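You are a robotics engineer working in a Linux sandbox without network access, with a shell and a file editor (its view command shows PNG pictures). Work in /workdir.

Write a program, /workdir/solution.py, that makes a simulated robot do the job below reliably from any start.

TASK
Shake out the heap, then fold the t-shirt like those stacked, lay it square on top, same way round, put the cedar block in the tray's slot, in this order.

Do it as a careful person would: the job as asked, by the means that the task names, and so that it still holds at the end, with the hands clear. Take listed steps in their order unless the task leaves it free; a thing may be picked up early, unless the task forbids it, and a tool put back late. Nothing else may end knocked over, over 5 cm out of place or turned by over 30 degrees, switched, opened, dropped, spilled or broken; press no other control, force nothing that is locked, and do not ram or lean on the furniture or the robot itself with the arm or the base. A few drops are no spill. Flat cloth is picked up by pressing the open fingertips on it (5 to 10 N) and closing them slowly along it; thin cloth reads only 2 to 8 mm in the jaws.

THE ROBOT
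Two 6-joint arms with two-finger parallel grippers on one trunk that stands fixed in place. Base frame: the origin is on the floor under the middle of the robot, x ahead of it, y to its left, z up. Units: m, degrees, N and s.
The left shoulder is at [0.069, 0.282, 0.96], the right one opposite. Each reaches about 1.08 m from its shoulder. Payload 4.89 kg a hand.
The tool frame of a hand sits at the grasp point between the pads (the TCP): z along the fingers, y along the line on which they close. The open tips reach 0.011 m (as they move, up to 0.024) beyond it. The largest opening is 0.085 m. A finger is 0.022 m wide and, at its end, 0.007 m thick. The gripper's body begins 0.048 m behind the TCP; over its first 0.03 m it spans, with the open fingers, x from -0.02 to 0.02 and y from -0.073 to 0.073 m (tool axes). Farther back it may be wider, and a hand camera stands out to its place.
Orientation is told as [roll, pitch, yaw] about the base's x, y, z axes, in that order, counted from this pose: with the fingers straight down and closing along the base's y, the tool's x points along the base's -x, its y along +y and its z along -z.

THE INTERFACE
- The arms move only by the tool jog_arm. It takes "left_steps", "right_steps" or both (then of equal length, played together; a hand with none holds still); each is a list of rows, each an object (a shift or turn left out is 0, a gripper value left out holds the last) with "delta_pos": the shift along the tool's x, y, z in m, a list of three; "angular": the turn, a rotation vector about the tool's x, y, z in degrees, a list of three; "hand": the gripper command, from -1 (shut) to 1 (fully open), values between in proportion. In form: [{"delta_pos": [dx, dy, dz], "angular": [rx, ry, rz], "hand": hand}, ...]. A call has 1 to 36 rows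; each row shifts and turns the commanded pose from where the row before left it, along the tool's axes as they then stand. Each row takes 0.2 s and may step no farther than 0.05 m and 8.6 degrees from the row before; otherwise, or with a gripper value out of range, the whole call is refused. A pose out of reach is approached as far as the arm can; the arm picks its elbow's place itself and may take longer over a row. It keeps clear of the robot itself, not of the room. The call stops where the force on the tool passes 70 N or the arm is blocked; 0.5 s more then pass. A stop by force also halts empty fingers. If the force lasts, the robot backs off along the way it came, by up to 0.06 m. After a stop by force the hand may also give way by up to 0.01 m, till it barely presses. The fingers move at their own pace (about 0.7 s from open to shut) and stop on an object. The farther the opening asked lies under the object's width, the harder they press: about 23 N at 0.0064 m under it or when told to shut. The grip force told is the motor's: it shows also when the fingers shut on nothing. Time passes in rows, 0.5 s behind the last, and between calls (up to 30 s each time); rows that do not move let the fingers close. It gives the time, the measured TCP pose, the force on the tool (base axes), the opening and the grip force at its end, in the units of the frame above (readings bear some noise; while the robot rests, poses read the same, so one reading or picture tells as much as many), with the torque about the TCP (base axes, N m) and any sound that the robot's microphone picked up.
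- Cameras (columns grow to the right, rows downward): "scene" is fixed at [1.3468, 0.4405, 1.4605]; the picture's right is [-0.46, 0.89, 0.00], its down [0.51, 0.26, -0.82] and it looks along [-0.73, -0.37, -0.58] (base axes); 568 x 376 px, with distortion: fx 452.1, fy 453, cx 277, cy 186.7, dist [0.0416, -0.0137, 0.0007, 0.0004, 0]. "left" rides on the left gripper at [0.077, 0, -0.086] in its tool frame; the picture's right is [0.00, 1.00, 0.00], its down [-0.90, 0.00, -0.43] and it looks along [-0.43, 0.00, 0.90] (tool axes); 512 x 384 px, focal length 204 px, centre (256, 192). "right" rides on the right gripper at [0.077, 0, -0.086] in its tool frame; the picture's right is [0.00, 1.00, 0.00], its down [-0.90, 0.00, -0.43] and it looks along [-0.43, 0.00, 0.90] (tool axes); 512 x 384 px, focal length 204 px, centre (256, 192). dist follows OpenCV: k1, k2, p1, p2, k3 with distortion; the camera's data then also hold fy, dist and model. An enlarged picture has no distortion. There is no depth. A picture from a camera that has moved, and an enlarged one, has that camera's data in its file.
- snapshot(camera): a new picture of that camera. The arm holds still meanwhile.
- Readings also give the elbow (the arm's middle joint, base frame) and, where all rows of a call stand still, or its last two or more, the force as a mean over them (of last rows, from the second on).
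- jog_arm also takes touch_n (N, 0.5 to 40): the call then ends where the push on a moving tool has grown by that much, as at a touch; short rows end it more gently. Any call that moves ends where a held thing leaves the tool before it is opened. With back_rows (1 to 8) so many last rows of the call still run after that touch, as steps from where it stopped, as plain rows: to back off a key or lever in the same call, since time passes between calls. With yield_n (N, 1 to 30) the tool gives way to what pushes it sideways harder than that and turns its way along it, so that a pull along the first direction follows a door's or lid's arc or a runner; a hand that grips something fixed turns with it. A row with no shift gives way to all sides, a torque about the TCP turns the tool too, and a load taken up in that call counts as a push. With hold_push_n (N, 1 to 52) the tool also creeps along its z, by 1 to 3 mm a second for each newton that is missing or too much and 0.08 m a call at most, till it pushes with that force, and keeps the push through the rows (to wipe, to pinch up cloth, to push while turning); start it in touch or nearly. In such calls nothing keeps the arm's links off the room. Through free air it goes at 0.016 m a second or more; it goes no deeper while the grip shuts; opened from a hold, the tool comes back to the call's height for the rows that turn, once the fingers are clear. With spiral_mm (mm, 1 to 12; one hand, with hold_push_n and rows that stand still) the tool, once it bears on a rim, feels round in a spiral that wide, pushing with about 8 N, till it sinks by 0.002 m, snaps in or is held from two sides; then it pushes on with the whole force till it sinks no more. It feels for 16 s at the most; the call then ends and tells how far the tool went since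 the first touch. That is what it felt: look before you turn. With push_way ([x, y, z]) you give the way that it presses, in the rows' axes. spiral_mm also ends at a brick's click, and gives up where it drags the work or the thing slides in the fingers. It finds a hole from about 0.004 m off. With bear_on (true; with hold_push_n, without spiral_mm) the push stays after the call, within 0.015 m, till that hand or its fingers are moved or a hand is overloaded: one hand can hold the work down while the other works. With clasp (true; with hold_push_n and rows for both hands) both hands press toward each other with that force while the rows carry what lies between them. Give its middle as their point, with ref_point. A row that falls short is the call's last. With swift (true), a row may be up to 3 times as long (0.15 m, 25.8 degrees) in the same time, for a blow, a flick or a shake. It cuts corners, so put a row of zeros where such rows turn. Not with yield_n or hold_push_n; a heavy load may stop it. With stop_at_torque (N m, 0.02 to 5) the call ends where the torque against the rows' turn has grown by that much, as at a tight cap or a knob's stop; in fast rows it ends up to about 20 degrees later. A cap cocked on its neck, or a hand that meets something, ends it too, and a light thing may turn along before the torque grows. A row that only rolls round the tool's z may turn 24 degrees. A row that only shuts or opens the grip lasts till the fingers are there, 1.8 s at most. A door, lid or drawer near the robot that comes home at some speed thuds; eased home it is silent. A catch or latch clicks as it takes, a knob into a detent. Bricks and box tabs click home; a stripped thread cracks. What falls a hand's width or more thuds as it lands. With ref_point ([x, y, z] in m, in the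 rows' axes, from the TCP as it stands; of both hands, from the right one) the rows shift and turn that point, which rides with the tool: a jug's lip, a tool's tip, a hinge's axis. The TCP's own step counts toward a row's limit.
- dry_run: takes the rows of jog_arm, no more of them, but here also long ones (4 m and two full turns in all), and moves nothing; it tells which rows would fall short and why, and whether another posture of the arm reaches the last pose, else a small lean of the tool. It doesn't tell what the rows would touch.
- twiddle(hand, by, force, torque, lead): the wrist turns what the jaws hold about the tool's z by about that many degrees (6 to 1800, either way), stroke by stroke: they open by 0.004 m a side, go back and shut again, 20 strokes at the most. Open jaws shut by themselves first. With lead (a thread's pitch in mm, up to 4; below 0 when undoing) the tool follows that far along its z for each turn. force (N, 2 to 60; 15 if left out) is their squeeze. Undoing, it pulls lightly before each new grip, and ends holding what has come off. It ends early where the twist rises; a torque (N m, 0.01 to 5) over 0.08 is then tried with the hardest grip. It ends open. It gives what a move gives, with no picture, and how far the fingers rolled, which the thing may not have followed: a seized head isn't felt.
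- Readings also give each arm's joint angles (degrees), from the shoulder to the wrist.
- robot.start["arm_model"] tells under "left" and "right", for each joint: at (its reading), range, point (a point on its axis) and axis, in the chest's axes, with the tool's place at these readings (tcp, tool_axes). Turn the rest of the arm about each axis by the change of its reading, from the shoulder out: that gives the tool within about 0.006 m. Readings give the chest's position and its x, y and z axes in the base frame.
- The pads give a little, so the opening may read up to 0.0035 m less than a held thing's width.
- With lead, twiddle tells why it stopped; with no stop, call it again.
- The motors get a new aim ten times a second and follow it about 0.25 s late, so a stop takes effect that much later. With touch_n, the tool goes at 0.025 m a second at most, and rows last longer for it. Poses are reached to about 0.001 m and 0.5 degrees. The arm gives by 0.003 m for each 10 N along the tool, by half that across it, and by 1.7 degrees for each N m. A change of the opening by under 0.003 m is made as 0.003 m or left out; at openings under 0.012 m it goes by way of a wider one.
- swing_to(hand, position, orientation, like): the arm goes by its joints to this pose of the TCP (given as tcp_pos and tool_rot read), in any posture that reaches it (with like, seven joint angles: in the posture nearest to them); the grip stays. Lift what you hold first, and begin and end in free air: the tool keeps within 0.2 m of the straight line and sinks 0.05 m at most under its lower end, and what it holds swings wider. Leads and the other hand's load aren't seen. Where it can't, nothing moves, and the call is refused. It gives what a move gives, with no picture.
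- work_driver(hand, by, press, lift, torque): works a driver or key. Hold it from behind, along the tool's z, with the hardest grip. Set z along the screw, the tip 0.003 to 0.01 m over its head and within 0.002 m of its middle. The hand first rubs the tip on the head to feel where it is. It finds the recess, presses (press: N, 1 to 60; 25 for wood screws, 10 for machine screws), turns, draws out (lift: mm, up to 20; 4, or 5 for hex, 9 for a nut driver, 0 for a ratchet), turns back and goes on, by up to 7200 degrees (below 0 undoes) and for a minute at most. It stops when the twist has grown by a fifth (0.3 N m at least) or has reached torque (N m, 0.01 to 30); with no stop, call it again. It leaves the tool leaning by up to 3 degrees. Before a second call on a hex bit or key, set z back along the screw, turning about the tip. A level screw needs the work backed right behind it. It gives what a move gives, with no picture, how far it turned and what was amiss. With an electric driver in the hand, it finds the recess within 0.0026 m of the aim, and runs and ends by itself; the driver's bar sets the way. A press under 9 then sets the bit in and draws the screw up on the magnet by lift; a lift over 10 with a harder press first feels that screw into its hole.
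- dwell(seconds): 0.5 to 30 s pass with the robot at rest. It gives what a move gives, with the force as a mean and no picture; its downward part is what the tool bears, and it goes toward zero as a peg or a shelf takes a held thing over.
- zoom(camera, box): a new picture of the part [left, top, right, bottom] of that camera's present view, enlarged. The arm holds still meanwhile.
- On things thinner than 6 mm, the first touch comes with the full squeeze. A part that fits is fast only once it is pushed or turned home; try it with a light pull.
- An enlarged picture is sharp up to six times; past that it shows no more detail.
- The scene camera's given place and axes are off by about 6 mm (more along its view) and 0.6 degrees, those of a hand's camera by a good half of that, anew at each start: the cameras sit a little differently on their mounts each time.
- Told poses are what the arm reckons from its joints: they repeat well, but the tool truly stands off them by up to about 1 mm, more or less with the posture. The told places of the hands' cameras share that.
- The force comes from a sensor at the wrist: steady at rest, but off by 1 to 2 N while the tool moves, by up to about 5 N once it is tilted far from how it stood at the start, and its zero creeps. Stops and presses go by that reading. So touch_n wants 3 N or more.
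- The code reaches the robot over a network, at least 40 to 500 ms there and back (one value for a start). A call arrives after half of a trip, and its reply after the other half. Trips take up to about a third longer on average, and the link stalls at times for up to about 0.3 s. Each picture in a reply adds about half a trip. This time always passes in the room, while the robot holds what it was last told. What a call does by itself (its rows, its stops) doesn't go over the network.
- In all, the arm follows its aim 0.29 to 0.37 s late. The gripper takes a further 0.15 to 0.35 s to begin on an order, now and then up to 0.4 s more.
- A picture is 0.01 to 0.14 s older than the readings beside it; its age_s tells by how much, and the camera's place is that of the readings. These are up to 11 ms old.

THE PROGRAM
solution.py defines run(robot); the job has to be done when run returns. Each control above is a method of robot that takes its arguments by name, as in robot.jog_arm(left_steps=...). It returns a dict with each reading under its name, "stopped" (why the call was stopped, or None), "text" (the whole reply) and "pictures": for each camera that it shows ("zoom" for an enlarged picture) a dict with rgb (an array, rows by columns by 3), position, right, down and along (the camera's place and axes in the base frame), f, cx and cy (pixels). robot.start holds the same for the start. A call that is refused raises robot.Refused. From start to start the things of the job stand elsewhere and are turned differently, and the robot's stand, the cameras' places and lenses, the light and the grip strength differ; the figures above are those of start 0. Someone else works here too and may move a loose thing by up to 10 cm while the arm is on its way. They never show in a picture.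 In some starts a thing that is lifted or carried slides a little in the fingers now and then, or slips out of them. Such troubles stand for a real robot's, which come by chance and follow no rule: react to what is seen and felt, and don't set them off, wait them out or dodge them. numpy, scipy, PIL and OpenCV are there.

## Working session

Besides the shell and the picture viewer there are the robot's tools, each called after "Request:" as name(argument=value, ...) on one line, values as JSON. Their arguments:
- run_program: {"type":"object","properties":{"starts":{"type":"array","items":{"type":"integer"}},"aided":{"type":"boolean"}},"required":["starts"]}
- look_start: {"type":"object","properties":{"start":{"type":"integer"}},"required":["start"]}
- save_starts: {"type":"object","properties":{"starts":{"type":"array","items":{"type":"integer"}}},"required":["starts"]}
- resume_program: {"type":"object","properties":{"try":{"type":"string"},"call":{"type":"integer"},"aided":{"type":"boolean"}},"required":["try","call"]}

Start 0 reads:
clock: 0.0
left_tcp_pos: [0.5341, 0.3159, 1.1593]
left_tool_rot: [0.0, 0.0, 0.0]
left_force: [0.0, 0.0, 0.0]
left_wrist_torque: [0.0, 0.0, 0.0]
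left_finger_gap: 0.0852
left_grasp_force: 0.0
left_joint angles: [-3.6, -3.4, 0.0, 90.8, 87.5, 90.0, -3.6]
left_elbow: [0.0349, 0.4111, 1.3839]
right_tcp_pos: [0.5145, -0.2231, 1.1317]
right_tool_rot: [0.0, 0.0, 0.0]
right_force: [0.0, 0.0, 0.0]
right_wrist_torque: [0.0, 0.0, 0.0]
right_finger_gap: 0.0852
right_grasp_force: 0.1
right_joint angles: [7.7, -2.0, 0.0, 93.6, 91.6, 90.0, 7.7]
right_elbow: [0.0441, -0.4148, 1.3848]
chest position: [-0.0, 0.0, 0.96]
chest axes: [[1.0, 0.0, 0.0], [0.0, 1.0, 0.0], [0.0, 0.0, 1.0]]
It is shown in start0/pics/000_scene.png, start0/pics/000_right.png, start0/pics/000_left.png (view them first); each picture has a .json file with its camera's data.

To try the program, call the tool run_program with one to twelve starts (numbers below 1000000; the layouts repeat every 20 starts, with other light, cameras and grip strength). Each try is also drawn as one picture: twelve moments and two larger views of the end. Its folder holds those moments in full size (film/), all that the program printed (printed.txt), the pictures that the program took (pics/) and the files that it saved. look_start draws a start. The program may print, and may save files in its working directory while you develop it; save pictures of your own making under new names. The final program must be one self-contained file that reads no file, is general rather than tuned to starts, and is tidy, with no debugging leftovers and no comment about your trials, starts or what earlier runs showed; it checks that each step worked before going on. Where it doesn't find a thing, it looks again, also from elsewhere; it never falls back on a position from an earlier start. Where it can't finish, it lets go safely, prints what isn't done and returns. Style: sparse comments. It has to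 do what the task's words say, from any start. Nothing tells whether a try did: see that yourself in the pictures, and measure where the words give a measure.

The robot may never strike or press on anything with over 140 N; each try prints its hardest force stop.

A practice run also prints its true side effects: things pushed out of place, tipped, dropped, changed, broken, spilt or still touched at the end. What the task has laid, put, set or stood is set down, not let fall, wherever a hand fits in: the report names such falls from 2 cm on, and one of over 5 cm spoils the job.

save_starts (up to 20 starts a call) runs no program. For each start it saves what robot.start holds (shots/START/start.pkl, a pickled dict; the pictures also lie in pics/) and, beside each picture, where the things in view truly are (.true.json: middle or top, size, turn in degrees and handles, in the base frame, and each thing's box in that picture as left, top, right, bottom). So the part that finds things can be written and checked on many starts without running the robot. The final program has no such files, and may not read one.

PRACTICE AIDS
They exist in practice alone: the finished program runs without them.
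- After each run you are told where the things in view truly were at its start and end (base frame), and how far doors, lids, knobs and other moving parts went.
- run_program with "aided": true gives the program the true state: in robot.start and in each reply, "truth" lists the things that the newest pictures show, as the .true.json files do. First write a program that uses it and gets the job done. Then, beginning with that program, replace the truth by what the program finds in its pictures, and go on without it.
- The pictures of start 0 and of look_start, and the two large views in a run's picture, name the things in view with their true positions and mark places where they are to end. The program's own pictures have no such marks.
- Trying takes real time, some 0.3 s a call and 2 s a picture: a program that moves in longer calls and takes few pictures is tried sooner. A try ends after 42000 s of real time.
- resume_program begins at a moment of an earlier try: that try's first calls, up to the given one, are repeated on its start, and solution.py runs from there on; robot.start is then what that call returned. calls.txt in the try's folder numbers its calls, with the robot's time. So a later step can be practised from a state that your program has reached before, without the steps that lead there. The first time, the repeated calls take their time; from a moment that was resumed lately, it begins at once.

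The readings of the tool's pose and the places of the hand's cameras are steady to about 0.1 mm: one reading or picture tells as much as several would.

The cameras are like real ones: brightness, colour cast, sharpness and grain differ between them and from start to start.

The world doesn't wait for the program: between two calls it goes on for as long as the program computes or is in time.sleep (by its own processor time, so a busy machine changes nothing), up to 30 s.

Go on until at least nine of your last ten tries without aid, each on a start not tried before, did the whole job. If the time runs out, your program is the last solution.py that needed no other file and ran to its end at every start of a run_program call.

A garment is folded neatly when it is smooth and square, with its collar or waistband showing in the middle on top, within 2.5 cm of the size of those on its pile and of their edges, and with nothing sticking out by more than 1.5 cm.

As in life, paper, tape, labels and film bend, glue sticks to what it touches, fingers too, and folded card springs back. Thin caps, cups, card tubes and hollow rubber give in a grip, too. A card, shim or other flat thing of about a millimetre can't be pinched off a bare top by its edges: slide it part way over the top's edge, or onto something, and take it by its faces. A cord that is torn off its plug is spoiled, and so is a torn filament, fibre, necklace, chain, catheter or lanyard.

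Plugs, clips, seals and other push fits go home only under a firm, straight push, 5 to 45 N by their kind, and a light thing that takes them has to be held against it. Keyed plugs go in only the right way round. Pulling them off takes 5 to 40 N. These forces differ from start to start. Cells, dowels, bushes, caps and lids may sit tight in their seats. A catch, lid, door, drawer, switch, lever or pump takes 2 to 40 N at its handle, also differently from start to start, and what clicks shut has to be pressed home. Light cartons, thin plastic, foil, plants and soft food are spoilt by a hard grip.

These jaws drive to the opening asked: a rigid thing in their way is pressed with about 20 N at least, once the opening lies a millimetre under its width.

```bash
cd /workdir && ls -laR . | head -50 && cat start0/pics/*.json && nproc && free -g && python3 --version
```

```text
.:
total 16
drwxr-xr-x  4 agent agent 4096 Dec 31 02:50 .
drwxr-xr-x 22 root  root  4096 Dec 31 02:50 ..
drwxr-xr-x  2 agent agent 4096 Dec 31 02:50 pics
drwxr-xr-x  3 agent agent 4096 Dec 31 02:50 start0

./pics:
total 8
drwxr-xr-x 2 agent agent 4096 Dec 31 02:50 .
drwxr-xr-x 4 agent agent 4096 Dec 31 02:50 ..

./start0:
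total 12
drwxr-xr-x 3 agent agent 4096 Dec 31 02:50 .
drwxr-xr-x 4 agent agent 4096 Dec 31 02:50 ..
drwxr-xr-x 2 agent agent 4096 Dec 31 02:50 pics

./start0/pics:
total 856
drwxr-xr-x 2 agent agent   4096 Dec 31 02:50 .
drwxr-xr-x 3 agent agent   4096 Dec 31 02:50 ..
-rw-r--r-- 1 agent agent    197 Jan  1  1970 000_left.json
-rw-r--r-- 1 agent agent 231767 Jan  1  1970 000_left.png
-rw-r--r-- 1 agent agent    196 Jan  1  1970 000_right.json
-rw-r--r-- 1 agent agent 292639 Jan  1  1970 000_right.png
-rw-r--r-- 1 agent agent    271 Jan  1  1970 000_scene.json
-rw-r--r-- 1 agent agent 327639 Jan  1  1970 000_scene.png
{"position": [0.4577, 0.3163, 1.2451], "right": [0.0004, 1.0, -0.0001], "down": [0.9022, -0.0003, 0.4313], "along": [0.4313, -0.0002, -0.9022], "f": 203.6, "cx": 256.0, "cy": 192.0, "age_s": 0.035}{"position": [0.4371, -0.2227, 1.2182], "right": [0.0009, 1.0, 0.0008], "down": [0.9027, -0.0011, 0.4304], "along": [0.4304, 0.0002, -0.9027], "f": 203.6, "cx": 256.0, "cy": 192.0, "age_s": 0.021}{"position": [1.3468, 0.4405, 1.4605], "right": [-0.456, 0.89, 0.0], "down": [0.5148, 0.2638, -0.8157], "along": [-0.726, -0.372, -0.5784], "f": 452.1, "cx": 277.0, "cy": 186.7, "fy": 453.0, "dist": [0.0416, -0.0137, 0.0007, 0.0004, 0], "model": "radial", "age_s": 0.109}2
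               total        used        free      shared  buff/cache   available
Mem:               3           0           3           0           0           3
Swap:              0           0           0
Python 3.13.15
```

View /workdir/start0/pics/000_scene.png

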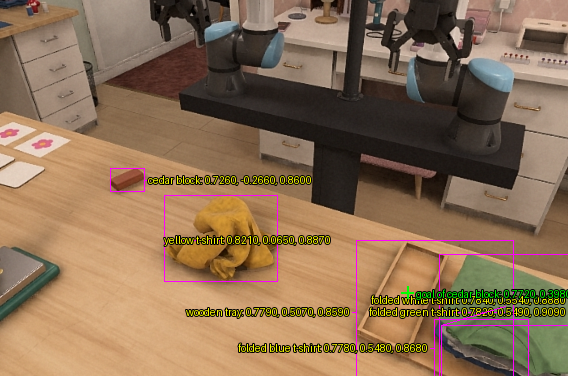

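View /workdir/start0/pics/000_right.png

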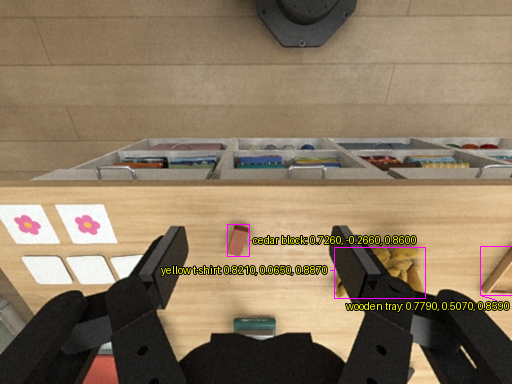

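View /workdir/start0/pics/000_left.png

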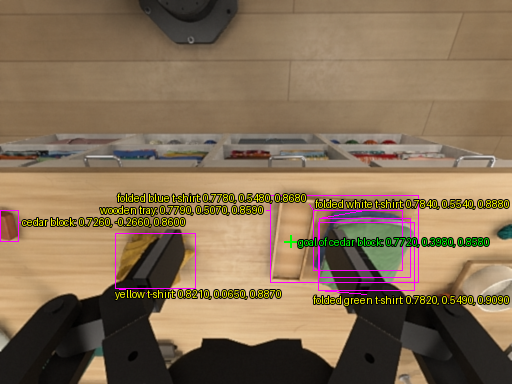

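Request:
save_starts(starts=[0,1,2,3,4,5,6,7,8,9,10,11,12,13,14,15,16,17,18,19])

```text
shots/0: start.pkl, pics/000_scene.true.json, pics/000_right.true.json, pics/000_left.true.json
shots/1: start.pkl, pics/000_scene.true.json, pics/000_right.true.json, pics/000_left.true.json
shots/2: start.pkl, pics/000_scene.true.json, pics/000_right.true.json, pics/000_left.true.json
shots/3: start.pkl, pics/000_scene.true.json, pics/000_right.true.json, pics/000_left.true.json
shots/4: start.pkl, pics/000_scene.true.json, pics/000_right.true.json, pics/000_left.true.json
shots/5: start.pkl, pics/000_scene.true.json, pics/000_right.true.json, pics/000_left.true.json
shots/6: start.pkl, pics/000_scene.true.json, pics/000_right.true.json, pics/000_left.true.json
shots/7: start.pkl, pics/000_scene.true.json, pics/000_right.true.json, pics/000_left.true.json
shots/8: start.pkl, pics/000_scene.true.json, pics/000_right.true.json, pics/000_left.true.json
shots/9: start.pkl, pics/000_scene.true.json, pics/000_right.true.json, pics/000_left.true.json
shots/10: start.pkl, pics/000_scene.true.json, pics/000_right.true.json, pics/000_left.true.json
shots/11: start.pkl, pics/000_scene.true.json, pics/000_right.true.json, pics/000_left.true.json
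shots/12: start.pkl, pics/000_scene.true.json, pics/000_right.true.json, pics/000_left.true.json
shots/13: start.pkl, pics/000_scene.true.json, pics/000_right.true.json, pics/000_left.true.json
shots/14: start.pkl, pics/000_scene.true.json, pics/000_right.true.json, pics/000_left.true.json
shots/15: start.pkl, pics/000_scene.true.json, pics/000_right.true.json, pics/000_left.true.json
shots/16: start.pkl, pics/000_scene.true.json, pics/000_right.true.json, pics/000_left.true.json
shots/17: start.pkl, pics/000_scene.true.json, pics/000_right.true.json, pics/000_left.true.json
shots/18: start.pkl, pics/000_scene.true.json, pics/000_right.true.json, pics/000_left.true.json
shots/19: start.pkl, pics/000_scene.true.json, pics/000_right.true.json, pics/000_left.true.json
```

Request:
look_start(start=1)

```text
clock: 0.0
left_tcp_pos: [0.5033, 0.2471, 1.169]
left_tool_rot: [-0.2, 0.1, -0.3]
left_force: [0.0, 0.0, 0.0]
left_wrist_torque: [0.0, 0.0, 0.0]
left_finger_gap: 0.0852
left_grasp_force: 0.1
left_joint angles: [4.9, -4.6, 0.0, 90.6, 85.9, 89.8, 4.6]
left_elbow: [0.0251, 0.416, 1.384]
right_tcp_pos: [0.4582, -0.1215, 1.2063]
right_tool_rot: [0.0, 0.0, -0.1]
right_force: [0.0, 0.0, 0.0]
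right_wrist_torque: [0.0, 0.0, 0.0]
right_finger_gap: 0.0852
right_grasp_force: 0.1
right_joint angles: [21.2, -1.0, 0.0, 81.7, 80.7, 90.0, 21.3]
right_elbow: [0.0508, -0.4161, 1.385]
chest position: [-0.0001, 0.0, 0.9601]
chest axes: [[1.0, 0.0, 0.0], [0.0, 1.0, 0.0], [0.0, 0.0, 1.0]]
pictures: runs/002_start1/pics/000_scene.png, runs/002_start1/pics/000_right.png, runs/002_start1/pics/000_left.png
```

```bash
cd /workdir && ls -R shots/0 runs && cat shots/0/pics/000_scene.true.json && python3 -c "
import pickle
d=pickle.load(open('shots/0/start.pkl','rb'))
for k,v in d.items():
    if k=='pictures':
        for c,p in v.items(): print(c,{a:(b.shape if hasattr(b,'shape') and a=='rgb' else b) for a,b in p.items()})
    else: print(k,':',v)
"; pip list 2>/dev/null
```

```text
runs:
002_start1

runs/002_start1:
pics

runs/002_start1/pics:
000_left.json
000_left.png
000_right.json
000_right.png
000_scene.json
000_scene.png

shots/0:
pics
start.pkl

shots/0/pics:
000_left.json
000_left.png
000_left.true.json
000_right.json
000_right.png
000_right.true.json
000_scene.json
000_scene.png
000_scene.true.json
{"time_s": 0.0, "things": [{"name": "yellow t-shirt", "centre": [0.821, 0.065, 0.887], "corners": [[0.765, 0.146, 0.857], [0.751, 0.027, 0.852], [0.889, -0.024, 0.876], [0.887, 0.11, 0.864]], "top_z": 0.964, "own_corners": [[0.888, 0.097, 0.854], [0.819, 0.099, 0.852], [0.757, 0.137, 0.855], [0.856, -0.025, 0.855]], "lies_open": 0.18, "neck": [0.758, 0.02, 0.859], "box": [164, 195, 277, 281]}, {"name": "cedar block", "centre": [0.726, -0.266, 0.86], "size": [0.032, 0.07, 0.02], "yaw": -108.0, "tilt": 0, "foot_top_z": [0.85, 0.87], "box": [110, 168, 144, 191]}, {"name": "tray's slot", "top": [0.772, 0.398, 0.858], "size": [0.068, 0.224], "yaw": -94.0}, {"name": "folded green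 t-shirt", "centre": [0.782, 0.549, 0.909], "size": [0.18, 0.199, 0.02], "yaw": -93.0, "tilt": 0, "foot_top_z": [0.899, 0.919], "box": [439, 254, 570, 377]}, {"name": "wooden tray", "centre": [0.779, 0.507, 0.859], "size": [0.3, 0.24, 0.018], "yaw": -94.0, "tilt": 0, "foot_top_z": [0.85, 0.868], "box": [356, 240, 513, 381]}, {"name": "folded white t-shirt", "centre": [0.784, 0.554, 0.888], "size": [0.18, 0.199, 0.02], "yaw": -92.0, "tilt": 0, "foot_top_z": [0.876, 0.901], "box": [441, 325, 570, 382]}, {"name": "folded blue t-shirt", "centre": [0.778, 0.548, 0.868], "size": [0.18, 0.199, 0.02], "yaw": -95.0, "tilt": 0, "foot_top_z": [0.855, 0.88], "box": [434, 319, 528, 381]}]}stopped : None
text : clock: 0.0
left_tcp_pos: [0.5341, 0.3159, 1.1593]
left_tool_rot: [0.0, 0.0, 0.0]
left_force: [0.0, 0.0, 0.0]
left_wrist_torque: [0.0, 0.0, 0.0]
left_finger_gap: 0.0852
left_grasp_force: 0.0
left_joint angles: [-3.6, -3.4, 0.0, 90.8, 87.5, 90.0, -3.6]
left_elbow: [0.0349, 0.4111, 1.3839]
right_tcp_pos: [0.5145, -0.2231, 1.1317]
right_tool_rot: [0.0, 0.0, 0.0]
right_force: [0.0, 0.0, 0.0]
right_wrist_torque: [0.0, 0.0, 0.0]
right_finger_gap: 0.0852
right_grasp_force: 0.1
right_joint angles: [7.7, -2.0, 0.0, 93.6, 91.6, 90.0, 7.7]
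right_elbow: [0.0441, -0.4148, 1.3848]
chest position: [-0.0, 0.0, 0.96]
chest axes: [[1.0, 0.0, 0.0], [0.0, 1.0, 0.0], [0.0, 0.0, 1.0]]
clock : 0.0
left_tcp_pos : [0.5341, 0.3159, 1.1593]
left_tool_rot : [0.0, 0.0, 0.0]
left_force : [0.0, 0.0, 0.0]
left_wrist_torque : [0.0, 0.0, 0.0]
left_finger_gap : 0.0852
left_grasp_force : 0.0
left_joint angles : [-3.6, -3.4, 0.0, 90.8, 87.5, 90.0, -3.6]
left_elbow : [0.0349, 0.4111, 1.3839]
right_tcp_pos : [0.5145, -0.2231, 1.1317]
right_tool_rot : [0.0, 0.0, 0.0]
right_force : [0.0, 0.0, 0.0]
right_wrist_torque : [0.0, 0.0, 0.0]
right_finger_gap : 0.0852
right_grasp_force : 0.1
right_joint angles : [7.7, -2.0, 0.0, 93.6, 91.6, 90.0, 7.7]
right_elbow : [0.0441, -0.4148, 1.3848]
chest position : [-0.0, 0.0, 0.96]
chest axes : [[1.0, 0.0, 0.0], [0.0, 1.0, 0.0], [0.0, 0.0, 1.0]]
scene {'position': array([1.3468, 0.4405, 1.4605]), 'right': array([-0.456,  0.89 ,  0.   ]), 'down': array([ 0.5148,  0.2638, -0.8157]), 'along': array([-0.726 , -0.372 , -0.5784]), 'f': 452.1, 'cx': 277.0, 'cy': 186.7, 'fy': 453.0, 'dist': array([ 0.0416, -0.0137,  0.0007,  0.0004,  0.    ]), 'model': 'radial', 'age_s': 0.109, 'rgb': (376, 568, 3)}
right {'position': array([ 0.4371, -0.2227,  1.2182]), 'right': array([9.e-04, 1.e+00, 8.e-04]), 'down': array([ 0.9027, -0.0011,  0.4304]), 'along': array([ 4.304e-01,  2.000e-04, -9.027e-01]), 'f': 203.6, 'cx': 256.0, 'cy': 192.0, 'age_s': 0.021, 'rgb': (384, 512, 3)}
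left {'position': array([0.4577, 0.3163, 1.2451]), 'right': array([ 4.e-04,  1.e+00, -1.e-04]), 'down': array([ 9.022e-01, -3.000e-04,  4.313e-01]), 'along': array([ 4.313e-01, -2.000e-04, -9.022e-01]), 'f': 203.6, 'cx': 256.0, 'cy': 192.0, 'age_s': 0.035, 'rgb': (384, 512, 3)}
arm_model : {'left': {'at': [-3.65, -3.38, 0.0, 90.84, 87.48, 89.99, -3.63], 'range': [[-170.0, 170.0], [-95.0, 112.0], [0.0, 0.0], [2.0, 164.0], [-66.0, 273.0], [-170.0, 170.0], [-175.0, 175.0]], 'point': [[0.06, 0.42, 0.0], [0.0688, 0.2823, 0.0], [0.0688, 0.2823, 0.0], [0.0355, 0.4114, 0.4243], [0.4263, 0.4363, 0.4416], [0.4344, 0.3096, 0.4416], [0.5342, 0.3159, 0.3417]], 'axis': [[0.0, 0.0, -1.0], [-0.0636, 0.998, 0.0], [0.0, 0.0, 0.0], [-0.0636, 0.998, 0.0], [0.0636, -0.998, 0.0], [0.998, 0.0636, 0.0004], [-0.0004, 0.0001, 1.0]], 'slides': [False, False, False, False, False, False, False], 'tcp': [0.5343, 0.3159, 0.1996], 'tool_axes': [[-1.0, -0.0002, -0.0004], [-0.0002, 1.0, -0.0001], [0.0004, -0.0001, -1.0]]}, 'right': {'at': [7.7, -2.01, 0.0, 93.61, 91.56, 89.96, 7.72], 'range': [[-170.0, 170.0], [-95.0, 112.0], [0.0, 0.0], [2.0, 164.0], [-66.0, 273.0], [-170.0, 170.0], [-175.0, 175.0]], 'point': [[0.06, -0.42, 0.0], [0.0415, -0.2832, 0.0], [0.0415, -0.2832, 0.0], [0.0443, -0.4151, 0.4247], [0.4326, -0.3626, 0.4138], [0.4156, -0.2367, 0.4138], [0.5146, -0.2233, 0.3138]], 'axis': [[0.0, 0.0, 1.0], [-0.134, 0.991, 0.0], [0.0, 0.0, 0.0], [-0.134, 0.991, 0.0], [0.134, -0.991, 0.0], [-0.991, -0.134, 0.0006], [-0.0007, 0.0006, -1.0]], 'slides': [False, False, False, False, False, False, False], 'tcp': [0.5145, -0.2232, 0.1717], 'tool_axes': [[-1.0, 0.0004, 0.0007], [0.0004, 1.0, 0.0006], [-0.0007, 0.0006, -1.0]]}}
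```

```bash
cd /workdir && mkdir -p dev && cat > dev/mont.py <<'E'
import sys,cv2,numpy as np
def mont(ims,cols,out=None,labels=None,scale=1):
    ims=[cv2.imread(i) if isinstance(i,str) else i for i in ims]
    if scale!=1: ims=[cv2.resize(i,None,fx=scale,fy=scale,interpolation=cv2.INTER_AREA if scale<1 else cv2.INTER_CUBIC) for i in ims]
    h=max(i.shape[0] for i in ims);w=max(i.shape[1] for i in ims)
    rows=(len(ims)+cols-1)//cols
    M=np.zeros((rows*h,cols*w,3),np.uint8)
    for k,i in enumerate(ims):
        if i.ndim==2:i=cv2.cvtColor(i,cv2.COLOR_GRAY2BGR)
        i=i.copy()
        if labels: cv2.putText(i,str(labels[k]),(4,16),0,0.55,(0,0,0),3);cv2.putText(i,str(labels[k]),(4,16),0,0.55,(0,255,255),1)
        M[k//cols*h:k//cols*h+i.shape[0],k%cols*w:k%cols*w+i.shape[1]]=i
    if out: cv2.imwrite(out,M)
    return M
if __name__=='__main__':
    import os
    out=sys.argv[1];cols=int(sys.argv[2]);sc=float(sys.argv[3]);f=sys.argv[4:]
    mont(f,cols,out,[os.path.basename(x)[:-4] for x in f],sc)
E
python3 -c "
import sys;sys.path.insert(0,'dev')
from mont import *
mont([f'shots/{i}/pics/000_scene.png' for i in range(0,12)],3,'dev/a.png',list(range(12)))
mont([f'shots/{i}/pics/000_scene.png' for i in range(12,20)],3,'dev/b.png',list(range(12,20)))
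"
```

```text
(no output)
```

View /workdir/dev/a.png

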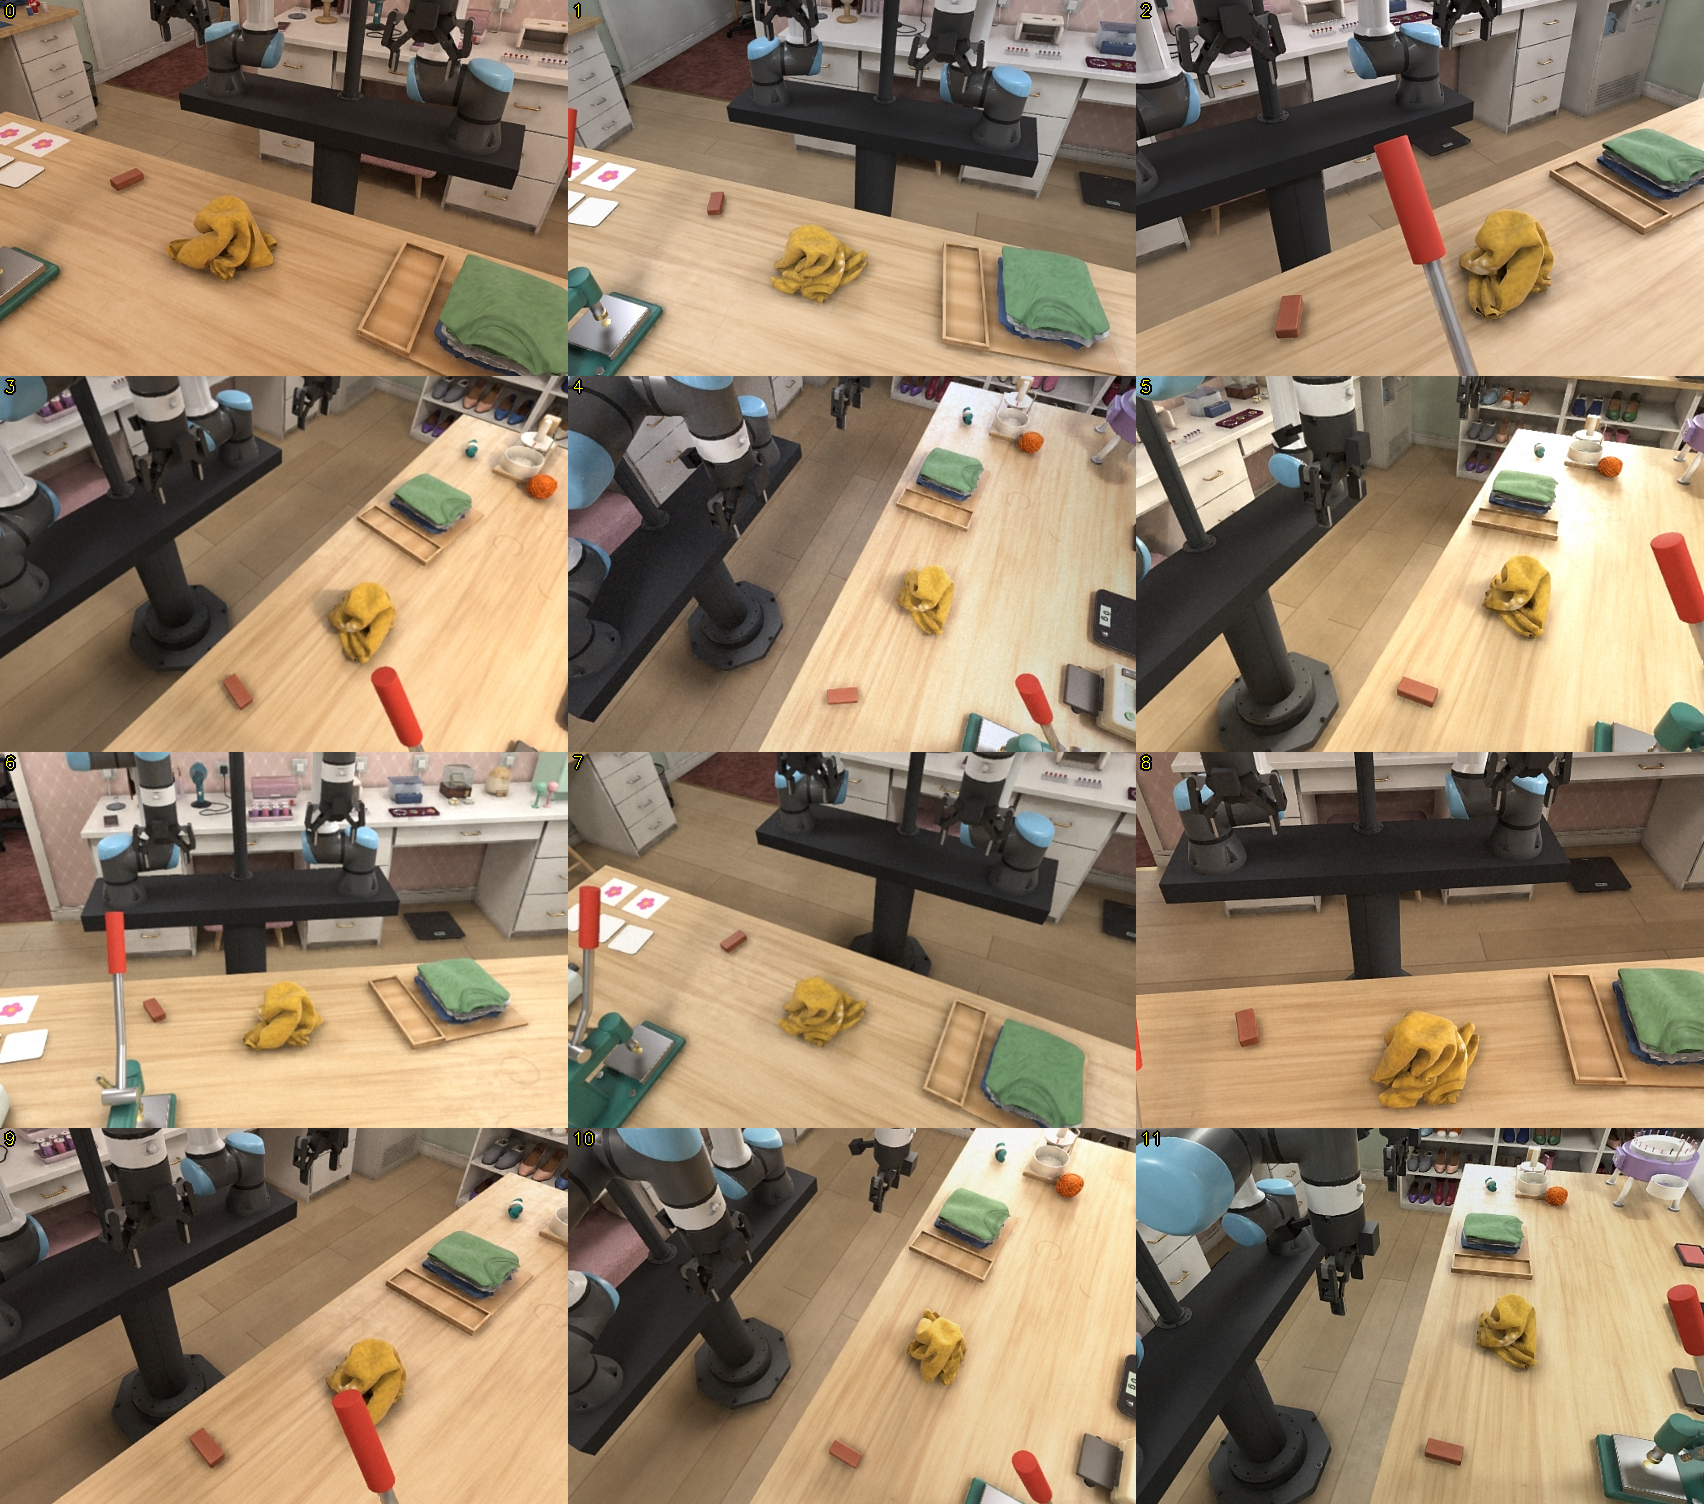

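View /workdir/dev/b.png

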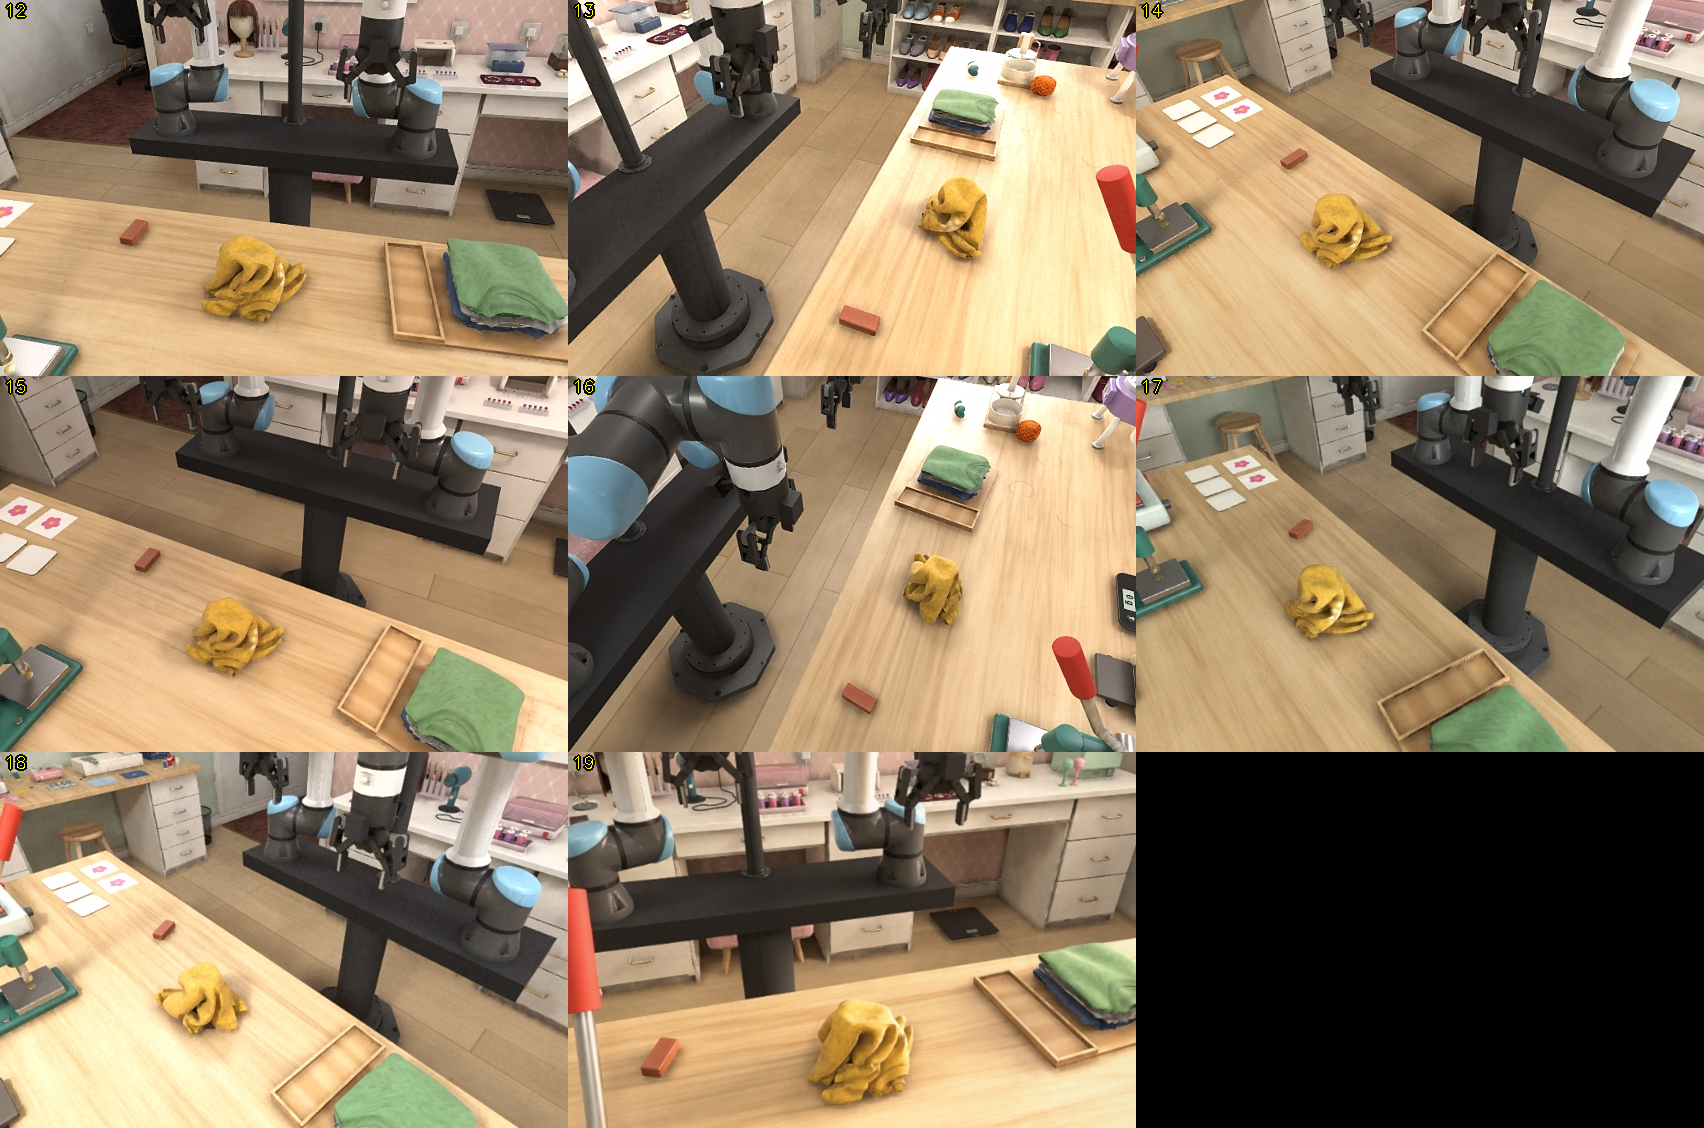

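```bash
cd /workdir && python3 -c "
import json,pickle
for s in range(20):
    T={}
    for c in ['scene','left','right']:
        for t in json.load(open(f'shots/{s}/pics/000_{c}.true.json'))['things']: T[t['name']]=t
    d=pickle.load(open(f'shots/{s}/start.pkl','rb'))
    print('==',s,'cam',d['pictures']['scene']['position'],d['pictures']['scene']['rgb'].shape,round(d['pictures']['scene']['f']),d['pictures']['left']['f'])
    for n,t in sorted(T.items()):
        print('  ',n,t.get('centre',t.get('top')),t.get('size',''),t.get('yaw',''),t.get('foot_top_z',t.get('top_z','')),t.get('lies_open',''))
"; python3 -c "
import numpy,scipy,cv2,PIL;print(numpy.__version__,scipy.__version__,cv2.__version__,PIL.__version__)"; python3 -c "import mujoco" ; python3 -c "import numba"; which gcc g++ cc clang
```

```text
== 0 cam [1.3468 0.4405 1.4605] (376, 568, 3) 452 203.6
   cedar block [0.726, -0.266, 0.86] [0.032, 0.07, 0.02] -108.0 [0.85, 0.87] 
   folded blue t-shirt [0.778, 0.548, 0.868] [0.18, 0.199, 0.02] -95.0 [0.855, 0.88] 
   folded green t-shirt [0.782, 0.549, 0.909] [0.18, 0.199, 0.02] -93.0 [0.899, 0.919] 
   folded white t-shirt [0.784, 0.554, 0.888] [0.18, 0.199, 0.02] -92.0 [0.876, 0.901] 
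   tray's slot [0.772, 0.398, 0.858] [0.068, 0.224] -94.0  
   wooden tray [0.779, 0.507, 0.859] [0.3, 0.24, 0.018] -94.0 [0.85, 0.868] 
   yellow t-shirt [0.821, 0.065, 0.887]   0.964 0.18
== 1 cam [1.322  0.2989 1.5542] (376, 568, 3) 406 203.6
   cedar block [0.704, -0.244, 0.86] [0.032, 0.07, 0.02] -66.0 [0.85, 0.87] 
   tray's slot [0.773, 0.376, 0.858] [0.068, 0.224] -83.0  
   yellow t-shirt [0.819, 0.076, 0.887]   0.964 0.18
== 2 cam [ 1.2621 -0.4074  1.4625] (376, 568, 3) 506 203.6
   cedar block [0.709, -0.27, 0.86] [0.032, 0.07, 0.02] -120.0 [0.85, 0.87] 
   tray's slot [0.768, 0.395, 0.858] [0.068, 0.224] -92.0  
   yellow t-shirt [0.821, 0.065, 0.887]   0.964 0.18
== 3 cam [ 0.9779 -0.4291  1.6486] (376, 568, 3) 385 203.6
   cedar block [0.72, -0.248, 0.86] [0.032, 0.07, 0.02] -103.0 [0.85, 0.87] 
   folded green t-shirt [0.763, 0.534, 0.909] [0.18, 0.199, 0.02] -98.0 [0.899, 0.919] 
   tray's slot [0.742, 0.384, 0.858] [0.068, 0.224] -98.0  
   wooden tray [0.757, 0.492, 0.859] [0.3, 0.24, 0.018] -98.0 [0.85, 0.868] 
   yellow t-shirt [0.821, 0.065, 0.887]   0.964 0.18
== 4 cam [ 0.7984 -0.44    1.7251] (376, 568, 3) 348 203.6
   cedar block [0.721, -0.262, 0.86] [0.032, 0.07, 0.02] -61.0 [0.85, 0.87] 
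   tray's slot [0.752, 0.392, 0.858] [0.068, 0.224] -92.0  
   yellow t-shirt [0.821, 0.065, 0.887]   0.964 0.18
== 5 cam [ 0.854  -0.6139  1.4947] (376, 568, 3) 396 203.6
   cedar block [0.703, -0.238, 0.86] [0.032, 0.07, 0.02] -89.0 [0.85, 0.87] 
   folded blue t-shirt [0.739, 0.535, 0.868] [0.18, 0.199, 0.02] -88.0 [0.855, 0.88] 
   folded green t-shirt [0.743, 0.536, 0.909] [0.18, 0.199, 0.02] -86.0 [0.899, 0.919] 
   folded white t-shirt [0.744, 0.544, 0.888] [0.18, 0.199, 0.02] -85.0 [0.876, 0.901] 
   tray's slot [0.752, 0.385, 0.858] [0.068, 0.224] -87.0  
   wooden tray [0.745, 0.494, 0.859] [0.3, 0.24, 0.018] -87.0 [0.85, 0.868] 
   yellow t-shirt [0.821, 0.065, 0.887]   0.964 0.18
== 6 cam [ 1.6986 -0.035   1.6919] (376, 568, 3) 508 203.6
   cedar block [0.737, -0.242, 0.86] [0.032, 0.07, 0.02] -62.0 [0.85, 0.87] 
   tray's slot [0.793, 0.362, 0.858] [0.068, 0.224] -80.0  
   yellow t-shirt [0.821, 0.065, 0.887]   0.964 0.18
== 7 cam [1.2011 0.3315 1.6718] (376, 568, 3) 381 203.6
   cedar block [0.713, -0.248, 0.86] [0.032, 0.07, 0.02] -107.0 [0.85, 0.87] 
   tray's slot [0.767, 0.395, 0.858] [0.068, 0.224] -92.0  
   yellow t-shirt [0.819, 0.076, 0.887]   0.964 0.18
== 8 cam [1.3075 0.011  1.5894] (376, 568, 3) 508 203.6
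   cedar block [0.71, -0.234, 0.86] [0.032, 0.07, 0.02] -75.0 [0.85, 0.87] 
   folded green t-shirt [0.775, 0.516, 0.909] [0.18, 0.199, 0.02] -96.0 [0.899, 0.919] 
   tray's slot [0.758, 0.366, 0.858] [0.068, 0.224] -96.0  
   yellow t-shirt [0.819, 0.076, 0.887]   0.964 0.18
== 9 cam [ 1.0863 -0.4359  1.6009] (376, 568, 3) 445 203.6
   cedar block [0.706, -0.246, 0.86] [0.032, 0.07, 0.02] -94.0 [0.85, 0.87] 
   tray's slot [0.78, 0.398, 0.858] [0.068, 0.224] -91.0  
   yellow t-shirt [0.821, 0.065, 0.887]   0.964 0.18
== 10 cam [ 0.8162 -0.4025  1.742 ] (376, 568, 3) 370 203.6
   cedar block [0.734, -0.266, 0.86] [0.032, 0.07, 0.02] -91.0 [0.85, 0.87] 
   folded blue t-shirt [0.746, 0.537, 0.868] [0.18, 0.199, 0.02] -95.0 [0.855, 0.88] 
   folded green t-shirt [0.751, 0.538, 0.909] [0.18, 0.199, 0.02] -94.0 [0.899, 0.919] 
   folded white t-shirt [0.752, 0.543, 0.888] [0.18, 0.199, 0.02] -93.0 [0.876, 0.901] 
   tray's slot [0.74, 0.387, 0.858] [0.068, 0.224] -94.0  
   wooden tray [0.747, 0.496, 0.859] [0.3, 0.24, 0.018] -94.0 [0.85, 0.868] 
   yellow t-shirt [0.819, 0.076, 0.887]   0.964 0.18
== 11 cam [ 0.7302 -0.627   1.55  ] (376, 568, 3) 381 203.6
   cedar block [0.715, -0.269, 0.86] [0.032, 0.07, 0.02] -93.0 [0.85, 0.87] 
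   folded green t-shirt [0.759, 0.507, 0.909] [0.18, 0.199, 0.02] -87.0 [0.899, 0.919] 
   tray's slot [0.767, 0.356, 0.858] [0.068, 0.224] -87.0  
   yellow t-shirt [0.821, 0.065, 0.887]   0.964 0.18
== 12 cam [1.3605 0.2441 1.4597] (376, 568, 3) 417 203.6
   cedar block [0.708, -0.229, 0.86] [0.032, 0.07, 0.02] -93.0 [0.85, 0.87] 
   folded blue t-shirt [0.743, 0.52, 0.868] [0.18, 0.199, 0.02] -88.0 [0.855, 0.88] 
   folded green t-shirt [0.747, 0.52, 0.909] [0.18, 0.199, 0.02] -87.0 [0.899, 0.919] 
   folded white t-shirt [0.748, 0.528, 0.888] [0.18, 0.199, 0.02] -85.0 [0.876, 0.901] 
   tray's slot [0.755, 0.37, 0.858] [0.068, 0.224] -87.0  
   wooden tray [0.749, 0.479, 0.859] [0.3, 0.24, 0.018] -87.0 [0.85, 0.868] 
   yellow t-shirt [0.819, 0.076, 0.887]   0.964 0.18
== 13 cam [ 0.8358 -0.6174  1.5124] (376, 568, 3) 393 203.6
   cedar block [0.713, -0.249, 0.86] [0.032, 0.07, 0.02] -88.0 [0.85, 0.87] 
   folded green t-shirt [0.759, 0.544, 0.909] [0.18, 0.199, 0.02] -89.0 [0.899, 0.919] 
   folded white t-shirt [0.76, 0.55, 0.888] [0.18, 0.199, 0.02] -88.0 [0.876, 0.901] 
   tray's slot [0.76, 0.393, 0.858] [0.068, 0.224] -89.0  
   wooden tray [0.758, 0.502, 0.859] [0.3, 0.24, 0.018] -89.0 [0.85, 0.868] 
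   yellow t-shirt [0.821, 0.065, 0.887]   0.964 0.18
== 14 cam [1.1151 0.5797 1.5612] (376, 568, 3) 394 203.6
   cedar block [0.728, -0.24, 0.86] [0.032, 0.07, 0.02] -85.0 [0.85, 0.87] 
   tray's slot [0.744, 0.393, 0.858] [0.068, 0.224] -90.0  
   yellow t-shirt [0.819, 0.076, 0.887]   0.964 0.18
== 15 cam [1.2305 0.3771 1.6251] (376, 568, 3) 415 203.6
   cedar block [0.699, -0.245, 0.86] [0.032, 0.07, 0.02] -86.0 [0.85, 0.87] 
   tray's slot [0.754, 0.391, 0.858] [0.068, 0.224] -99.0  
   yellow t-shirt [0.819, 0.076, 0.887]   0.964 0.18
== 16 cam [ 0.7973 -0.4898  1.6626] (376, 568, 3) 372 203.6
   cedar block [0.734, -0.243, 0.86] [0.032, 0.07, 0.02] -100.0 [0.85, 0.87] 
   tray's slot [0.764, 0.37, 0.858] [0.068, 0.224] -98.0  
   yellow t-shirt [0.819, 0.076, 0.887]   0.964 0.18
== 17 cam [1.0562 0.6729 1.534 ] (376, 568, 3) 406 203.6
   cedar block [0.716, -0.232, 0.86] [0.032, 0.07, 0.02] -67.0 [0.85, 0.87] 
   tray's slot [0.752, 0.391, 0.858] [0.068, 0.224] -100.0  
   yellow t-shirt [0.819, 0.076, 0.887]   0.964 0.18
== 18 cam [1.1271 0.5909 1.5184] (376, 568, 3) 380 203.6
   cedar block [0.73, -0.24, 0.86] [0.032, 0.07, 0.02] -64.0 [0.85, 0.87] 
   folded blue t-shirt [0.754, 0.518, 0.868] [0.18, 0.199, 0.02] -95.0 [0.855, 0.88] 
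   folded green t-shirt [0.759, 0.519, 0.909] [0.18, 0.199, 0.02] -94.0 [0.899, 0.919] 
   folded white t-shirt [0.761, 0.524, 0.888] [0.18, 0.199, 0.02] -93.0 [0.876, 0.901] 
   tray's slot [0.749, 0.369, 0.858] [0.068, 0.224] -94.0  
   wooden tray [0.756, 0.478, 0.859] [0.3, 0.24, 0.018] -94.0 [0.85, 0.868] 
   yellow t-shirt [0.821, 0.065, 0.887]   0.964 0.18
== 19 cam [ 1.3938 -0.1154  1.4659] (376, 568, 3) 508 203.6
   cedar block [0.728, -0.238, 0.86] [0.032, 0.07, 0.02] -114.0 [0.85, 0.87] 
   folded blue t-shirt [0.765, 0.546, 0.868] [0.18, 0.199, 0.02] -86.0 [0.855, 0.88] 
   folded green t-shirt [0.769, 0.545, 0.909] [0.18, 0.199, 0.02] -85.0 [0.899, 0.919] 
   folded white t-shirt [0.77, 0.553, 0.888] [0.18, 0.199, 0.02] -84.0 [0.876, 0.901] 
   tray's slot [0.782, 0.395, 0.858] [0.068, 0.224] -85.0  
   wooden tray [0.772, 0.503, 0.859] [0.3, 0.24, 0.018] -85.0 [0.85, 0.868] 
   yellow t-shirt [0.819, 0.076, 0.887]   0.964 0.18
2.3.5 1.16.1 4.12.0 12.3.0Traceback (most recent call last):
  File "<string>", line 1, in <module>
    import numba
ModuleNotFoundError: No module named 'numba'
which: no gcc in (/usr/local/sbin:/usr/local/bin:/usr/sbin:/usr/bin:/sbin:/bin)
which: no g++ in (/usr/local/sbin:/usr/local/bin:/usr/sbin:/usr/bin:/sbin:/bin)
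which: no cc in (/usr/local/sbin:/usr/local/bin:/usr/sbin:/usr/bin:/sbin:/bin)
which: no clang in (/usr/local/sbin:/usr/local/bin:/usr/sbin:/usr/bin:/sbin:/bin)
```

```bash
cd /workdir && cat > dev/lib0.py <<'E'
import math, time, pickle
import numpy as np
import cv2
from scipy.spatial.transform import Rotation as Rot

R0 = np.diag([-1.0, 1.0, -1.0])
def A(*v): return np.array(v, float)
def rpy(r=0, p=0, y=0): return Rot.from_euler('xyz', [r, p, y], degrees=True).as_matrix() @ R0
def unit(v):
    v = np.asarray(v, float); return v / (np.linalg.norm(v) + 1e-12)
def frame(z, x):
    z = unit(z); x = unit(np.asarray(x, float) - z * np.dot(x, z))
    return np.column_stack([x, np.cross(z, x), z])

class Bot:
    def __init__(s, robot):
        s.r = robot; s.last = robot.start; s.n = 0
    def pos(s, h): return np.array(s.last[h + '_tcp_pos'], float)
    def rot(s, h): return rpy(*s.last[h + '_tool_rot'])
    def gap(s, h): return s.last[h + '_finger_gap']
    def force(s, h): return np.array(s.last[h + '_force'], float)
    def call(s, name, **k):
        t = time.time()
        r = getattr(s.r, name)(**k); s.n += 1
        if 'left_tcp_pos' in r: s.last = r
        print('#%d %s t=%.1f real=%.1f' % (s.n, name, r.get('clock', -1), time.time() - t), r.get('stopped'), list(r.get('pictures', {}) or []))
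        return r
    def rows(s, h, poses, grips=None):
        p, R = s.pos(h), s.rot(h); out = []
        for i, (q, Q) in enumerate(poses):
            row = {'delta_pos': (R.T @ (q - p)).tolist(), 'angular': Rot.from_matrix(R.T @ Q).as_rotvec(degrees=True).tolist()}
            if grips is not None and grips[i] is not None: row['hand'] = float(grips[i])
            out.append(row); p, R = q, Q
        return out
    def go(s, goals, step=0.045, turn=8.0, grip=None, n=None, **k):
        G = {}
        for h, g in goals.items():
            q, Q = g if isinstance(g, tuple) else (g, None)
            G[h] = (s.pos(h) if q is None else np.asarray(q, float), s.rot(h) if Q is None else Q)
        N = n or 1
        for h, (q, Q) in G.items():
            N = max(N, math.ceil(np.linalg.norm(q - s.pos(h)) / step), math.ceil(np.degrees(Rot.from_matrix(s.rot(h).T @ Q).magnitude()) / turn))
        rows = {}
        for h, (q, Q) in G.items():
            p, R = s.pos(h), s.rot(h); w = Rot.from_matrix(R.T @ Q).as_rotvec()
            poses = [(p + (q - p) * i / N, R @ Rot.from_rotvec(w * i / N).as_matrix()) for i in range(1, N + 1)]
            g = None if grip is None or h not in grip else [grip[h]] * N
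            rows[h] = s.rows(h, poses, g)
        for i in range(0, N, 36):
            r = s.call('jog_arm', **{h + '_steps': rows[h][i:i + 36] for h in rows}, **k)
            if r['stopped']: break
        return r
    def grip(s, **g):
        return s.call('jog_arm', **{h + '_steps': [{'hand': v}] for h, v in g.items()})
    def snap(s, cam, name=None):
        r = s.call('snapshot', camera=cam)
        return r['pictures'][cam]
    def show(s, tag=''):
        l = s.last
        print(tag, *[f"{h}: p={l[h+'_tcp_pos']} r={l[h+'_tool_rot']} F={l[h+'_force']} gap={l[h+'_finger_gap']} q={l[h+'_joint angles']}\n" for h in ('left', 'right')])
        for t in l.get('truth', []) or []:
            if 'lies_open' in t: print('   truth', t)
E
cat > dev/e1.py <<'E'
def run(robot):
    b = Bot(robot)
    print(type(robot.start.get('truth')), robot.start.get('truth'))
    r = b.go({'left': (A(0.75, 0.52, 1.15), rpy()), 'right': (A(0.74, -0.02, 1.2), rpy())})
    print(r['text']); print(r.keys())
    b.snap('left'); b.snap('right')
    r = b.call('zoom', camera='left', box=[156, 130, 356, 280]); print(r['text'], {k: v for k, v in r['pictures']['zoom'].items() if k != 'rgb'}, r['pictures']['zoom']['rgb'].shape)
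    r = b.call('zoom', camera='right', box=[240, 170, 360, 260])
    b.go({'left': (A(0.70, 0.45, 1.45), rpy(0, -10, 0)), 'right': (A(0.62, -0.2, 1.45), rpy(0,-10,0))})
    b.snap('left'); b.snap('right')
    b.go({'left': (A(0.81, 0.07, 1.05), rpy(0, 0, 0)), 'right': (A(0.5, -0.3, 1.3), rpy())})
    b.show()
    b.go({'left': A(0.81, 0.07, 0.925)}, step=0.02)
    b.show()
    b.grip(left=-1); b.show()
    b.go({'left': A(0.75, 0.07, 1.45)})
    b.show()
    b.snap('scene'); b.snap('left')
    b.go({'left': A(0.60, 0.10, 1.45), 'right': (A(0.45, -0.25, 1.2), rpy(60,0,0))})
    b.snap('scene'); b.snap('right'); b.show()
E
cat dev/lib0.py dev/e1.py > solution.py
```

```text
(no output)
```

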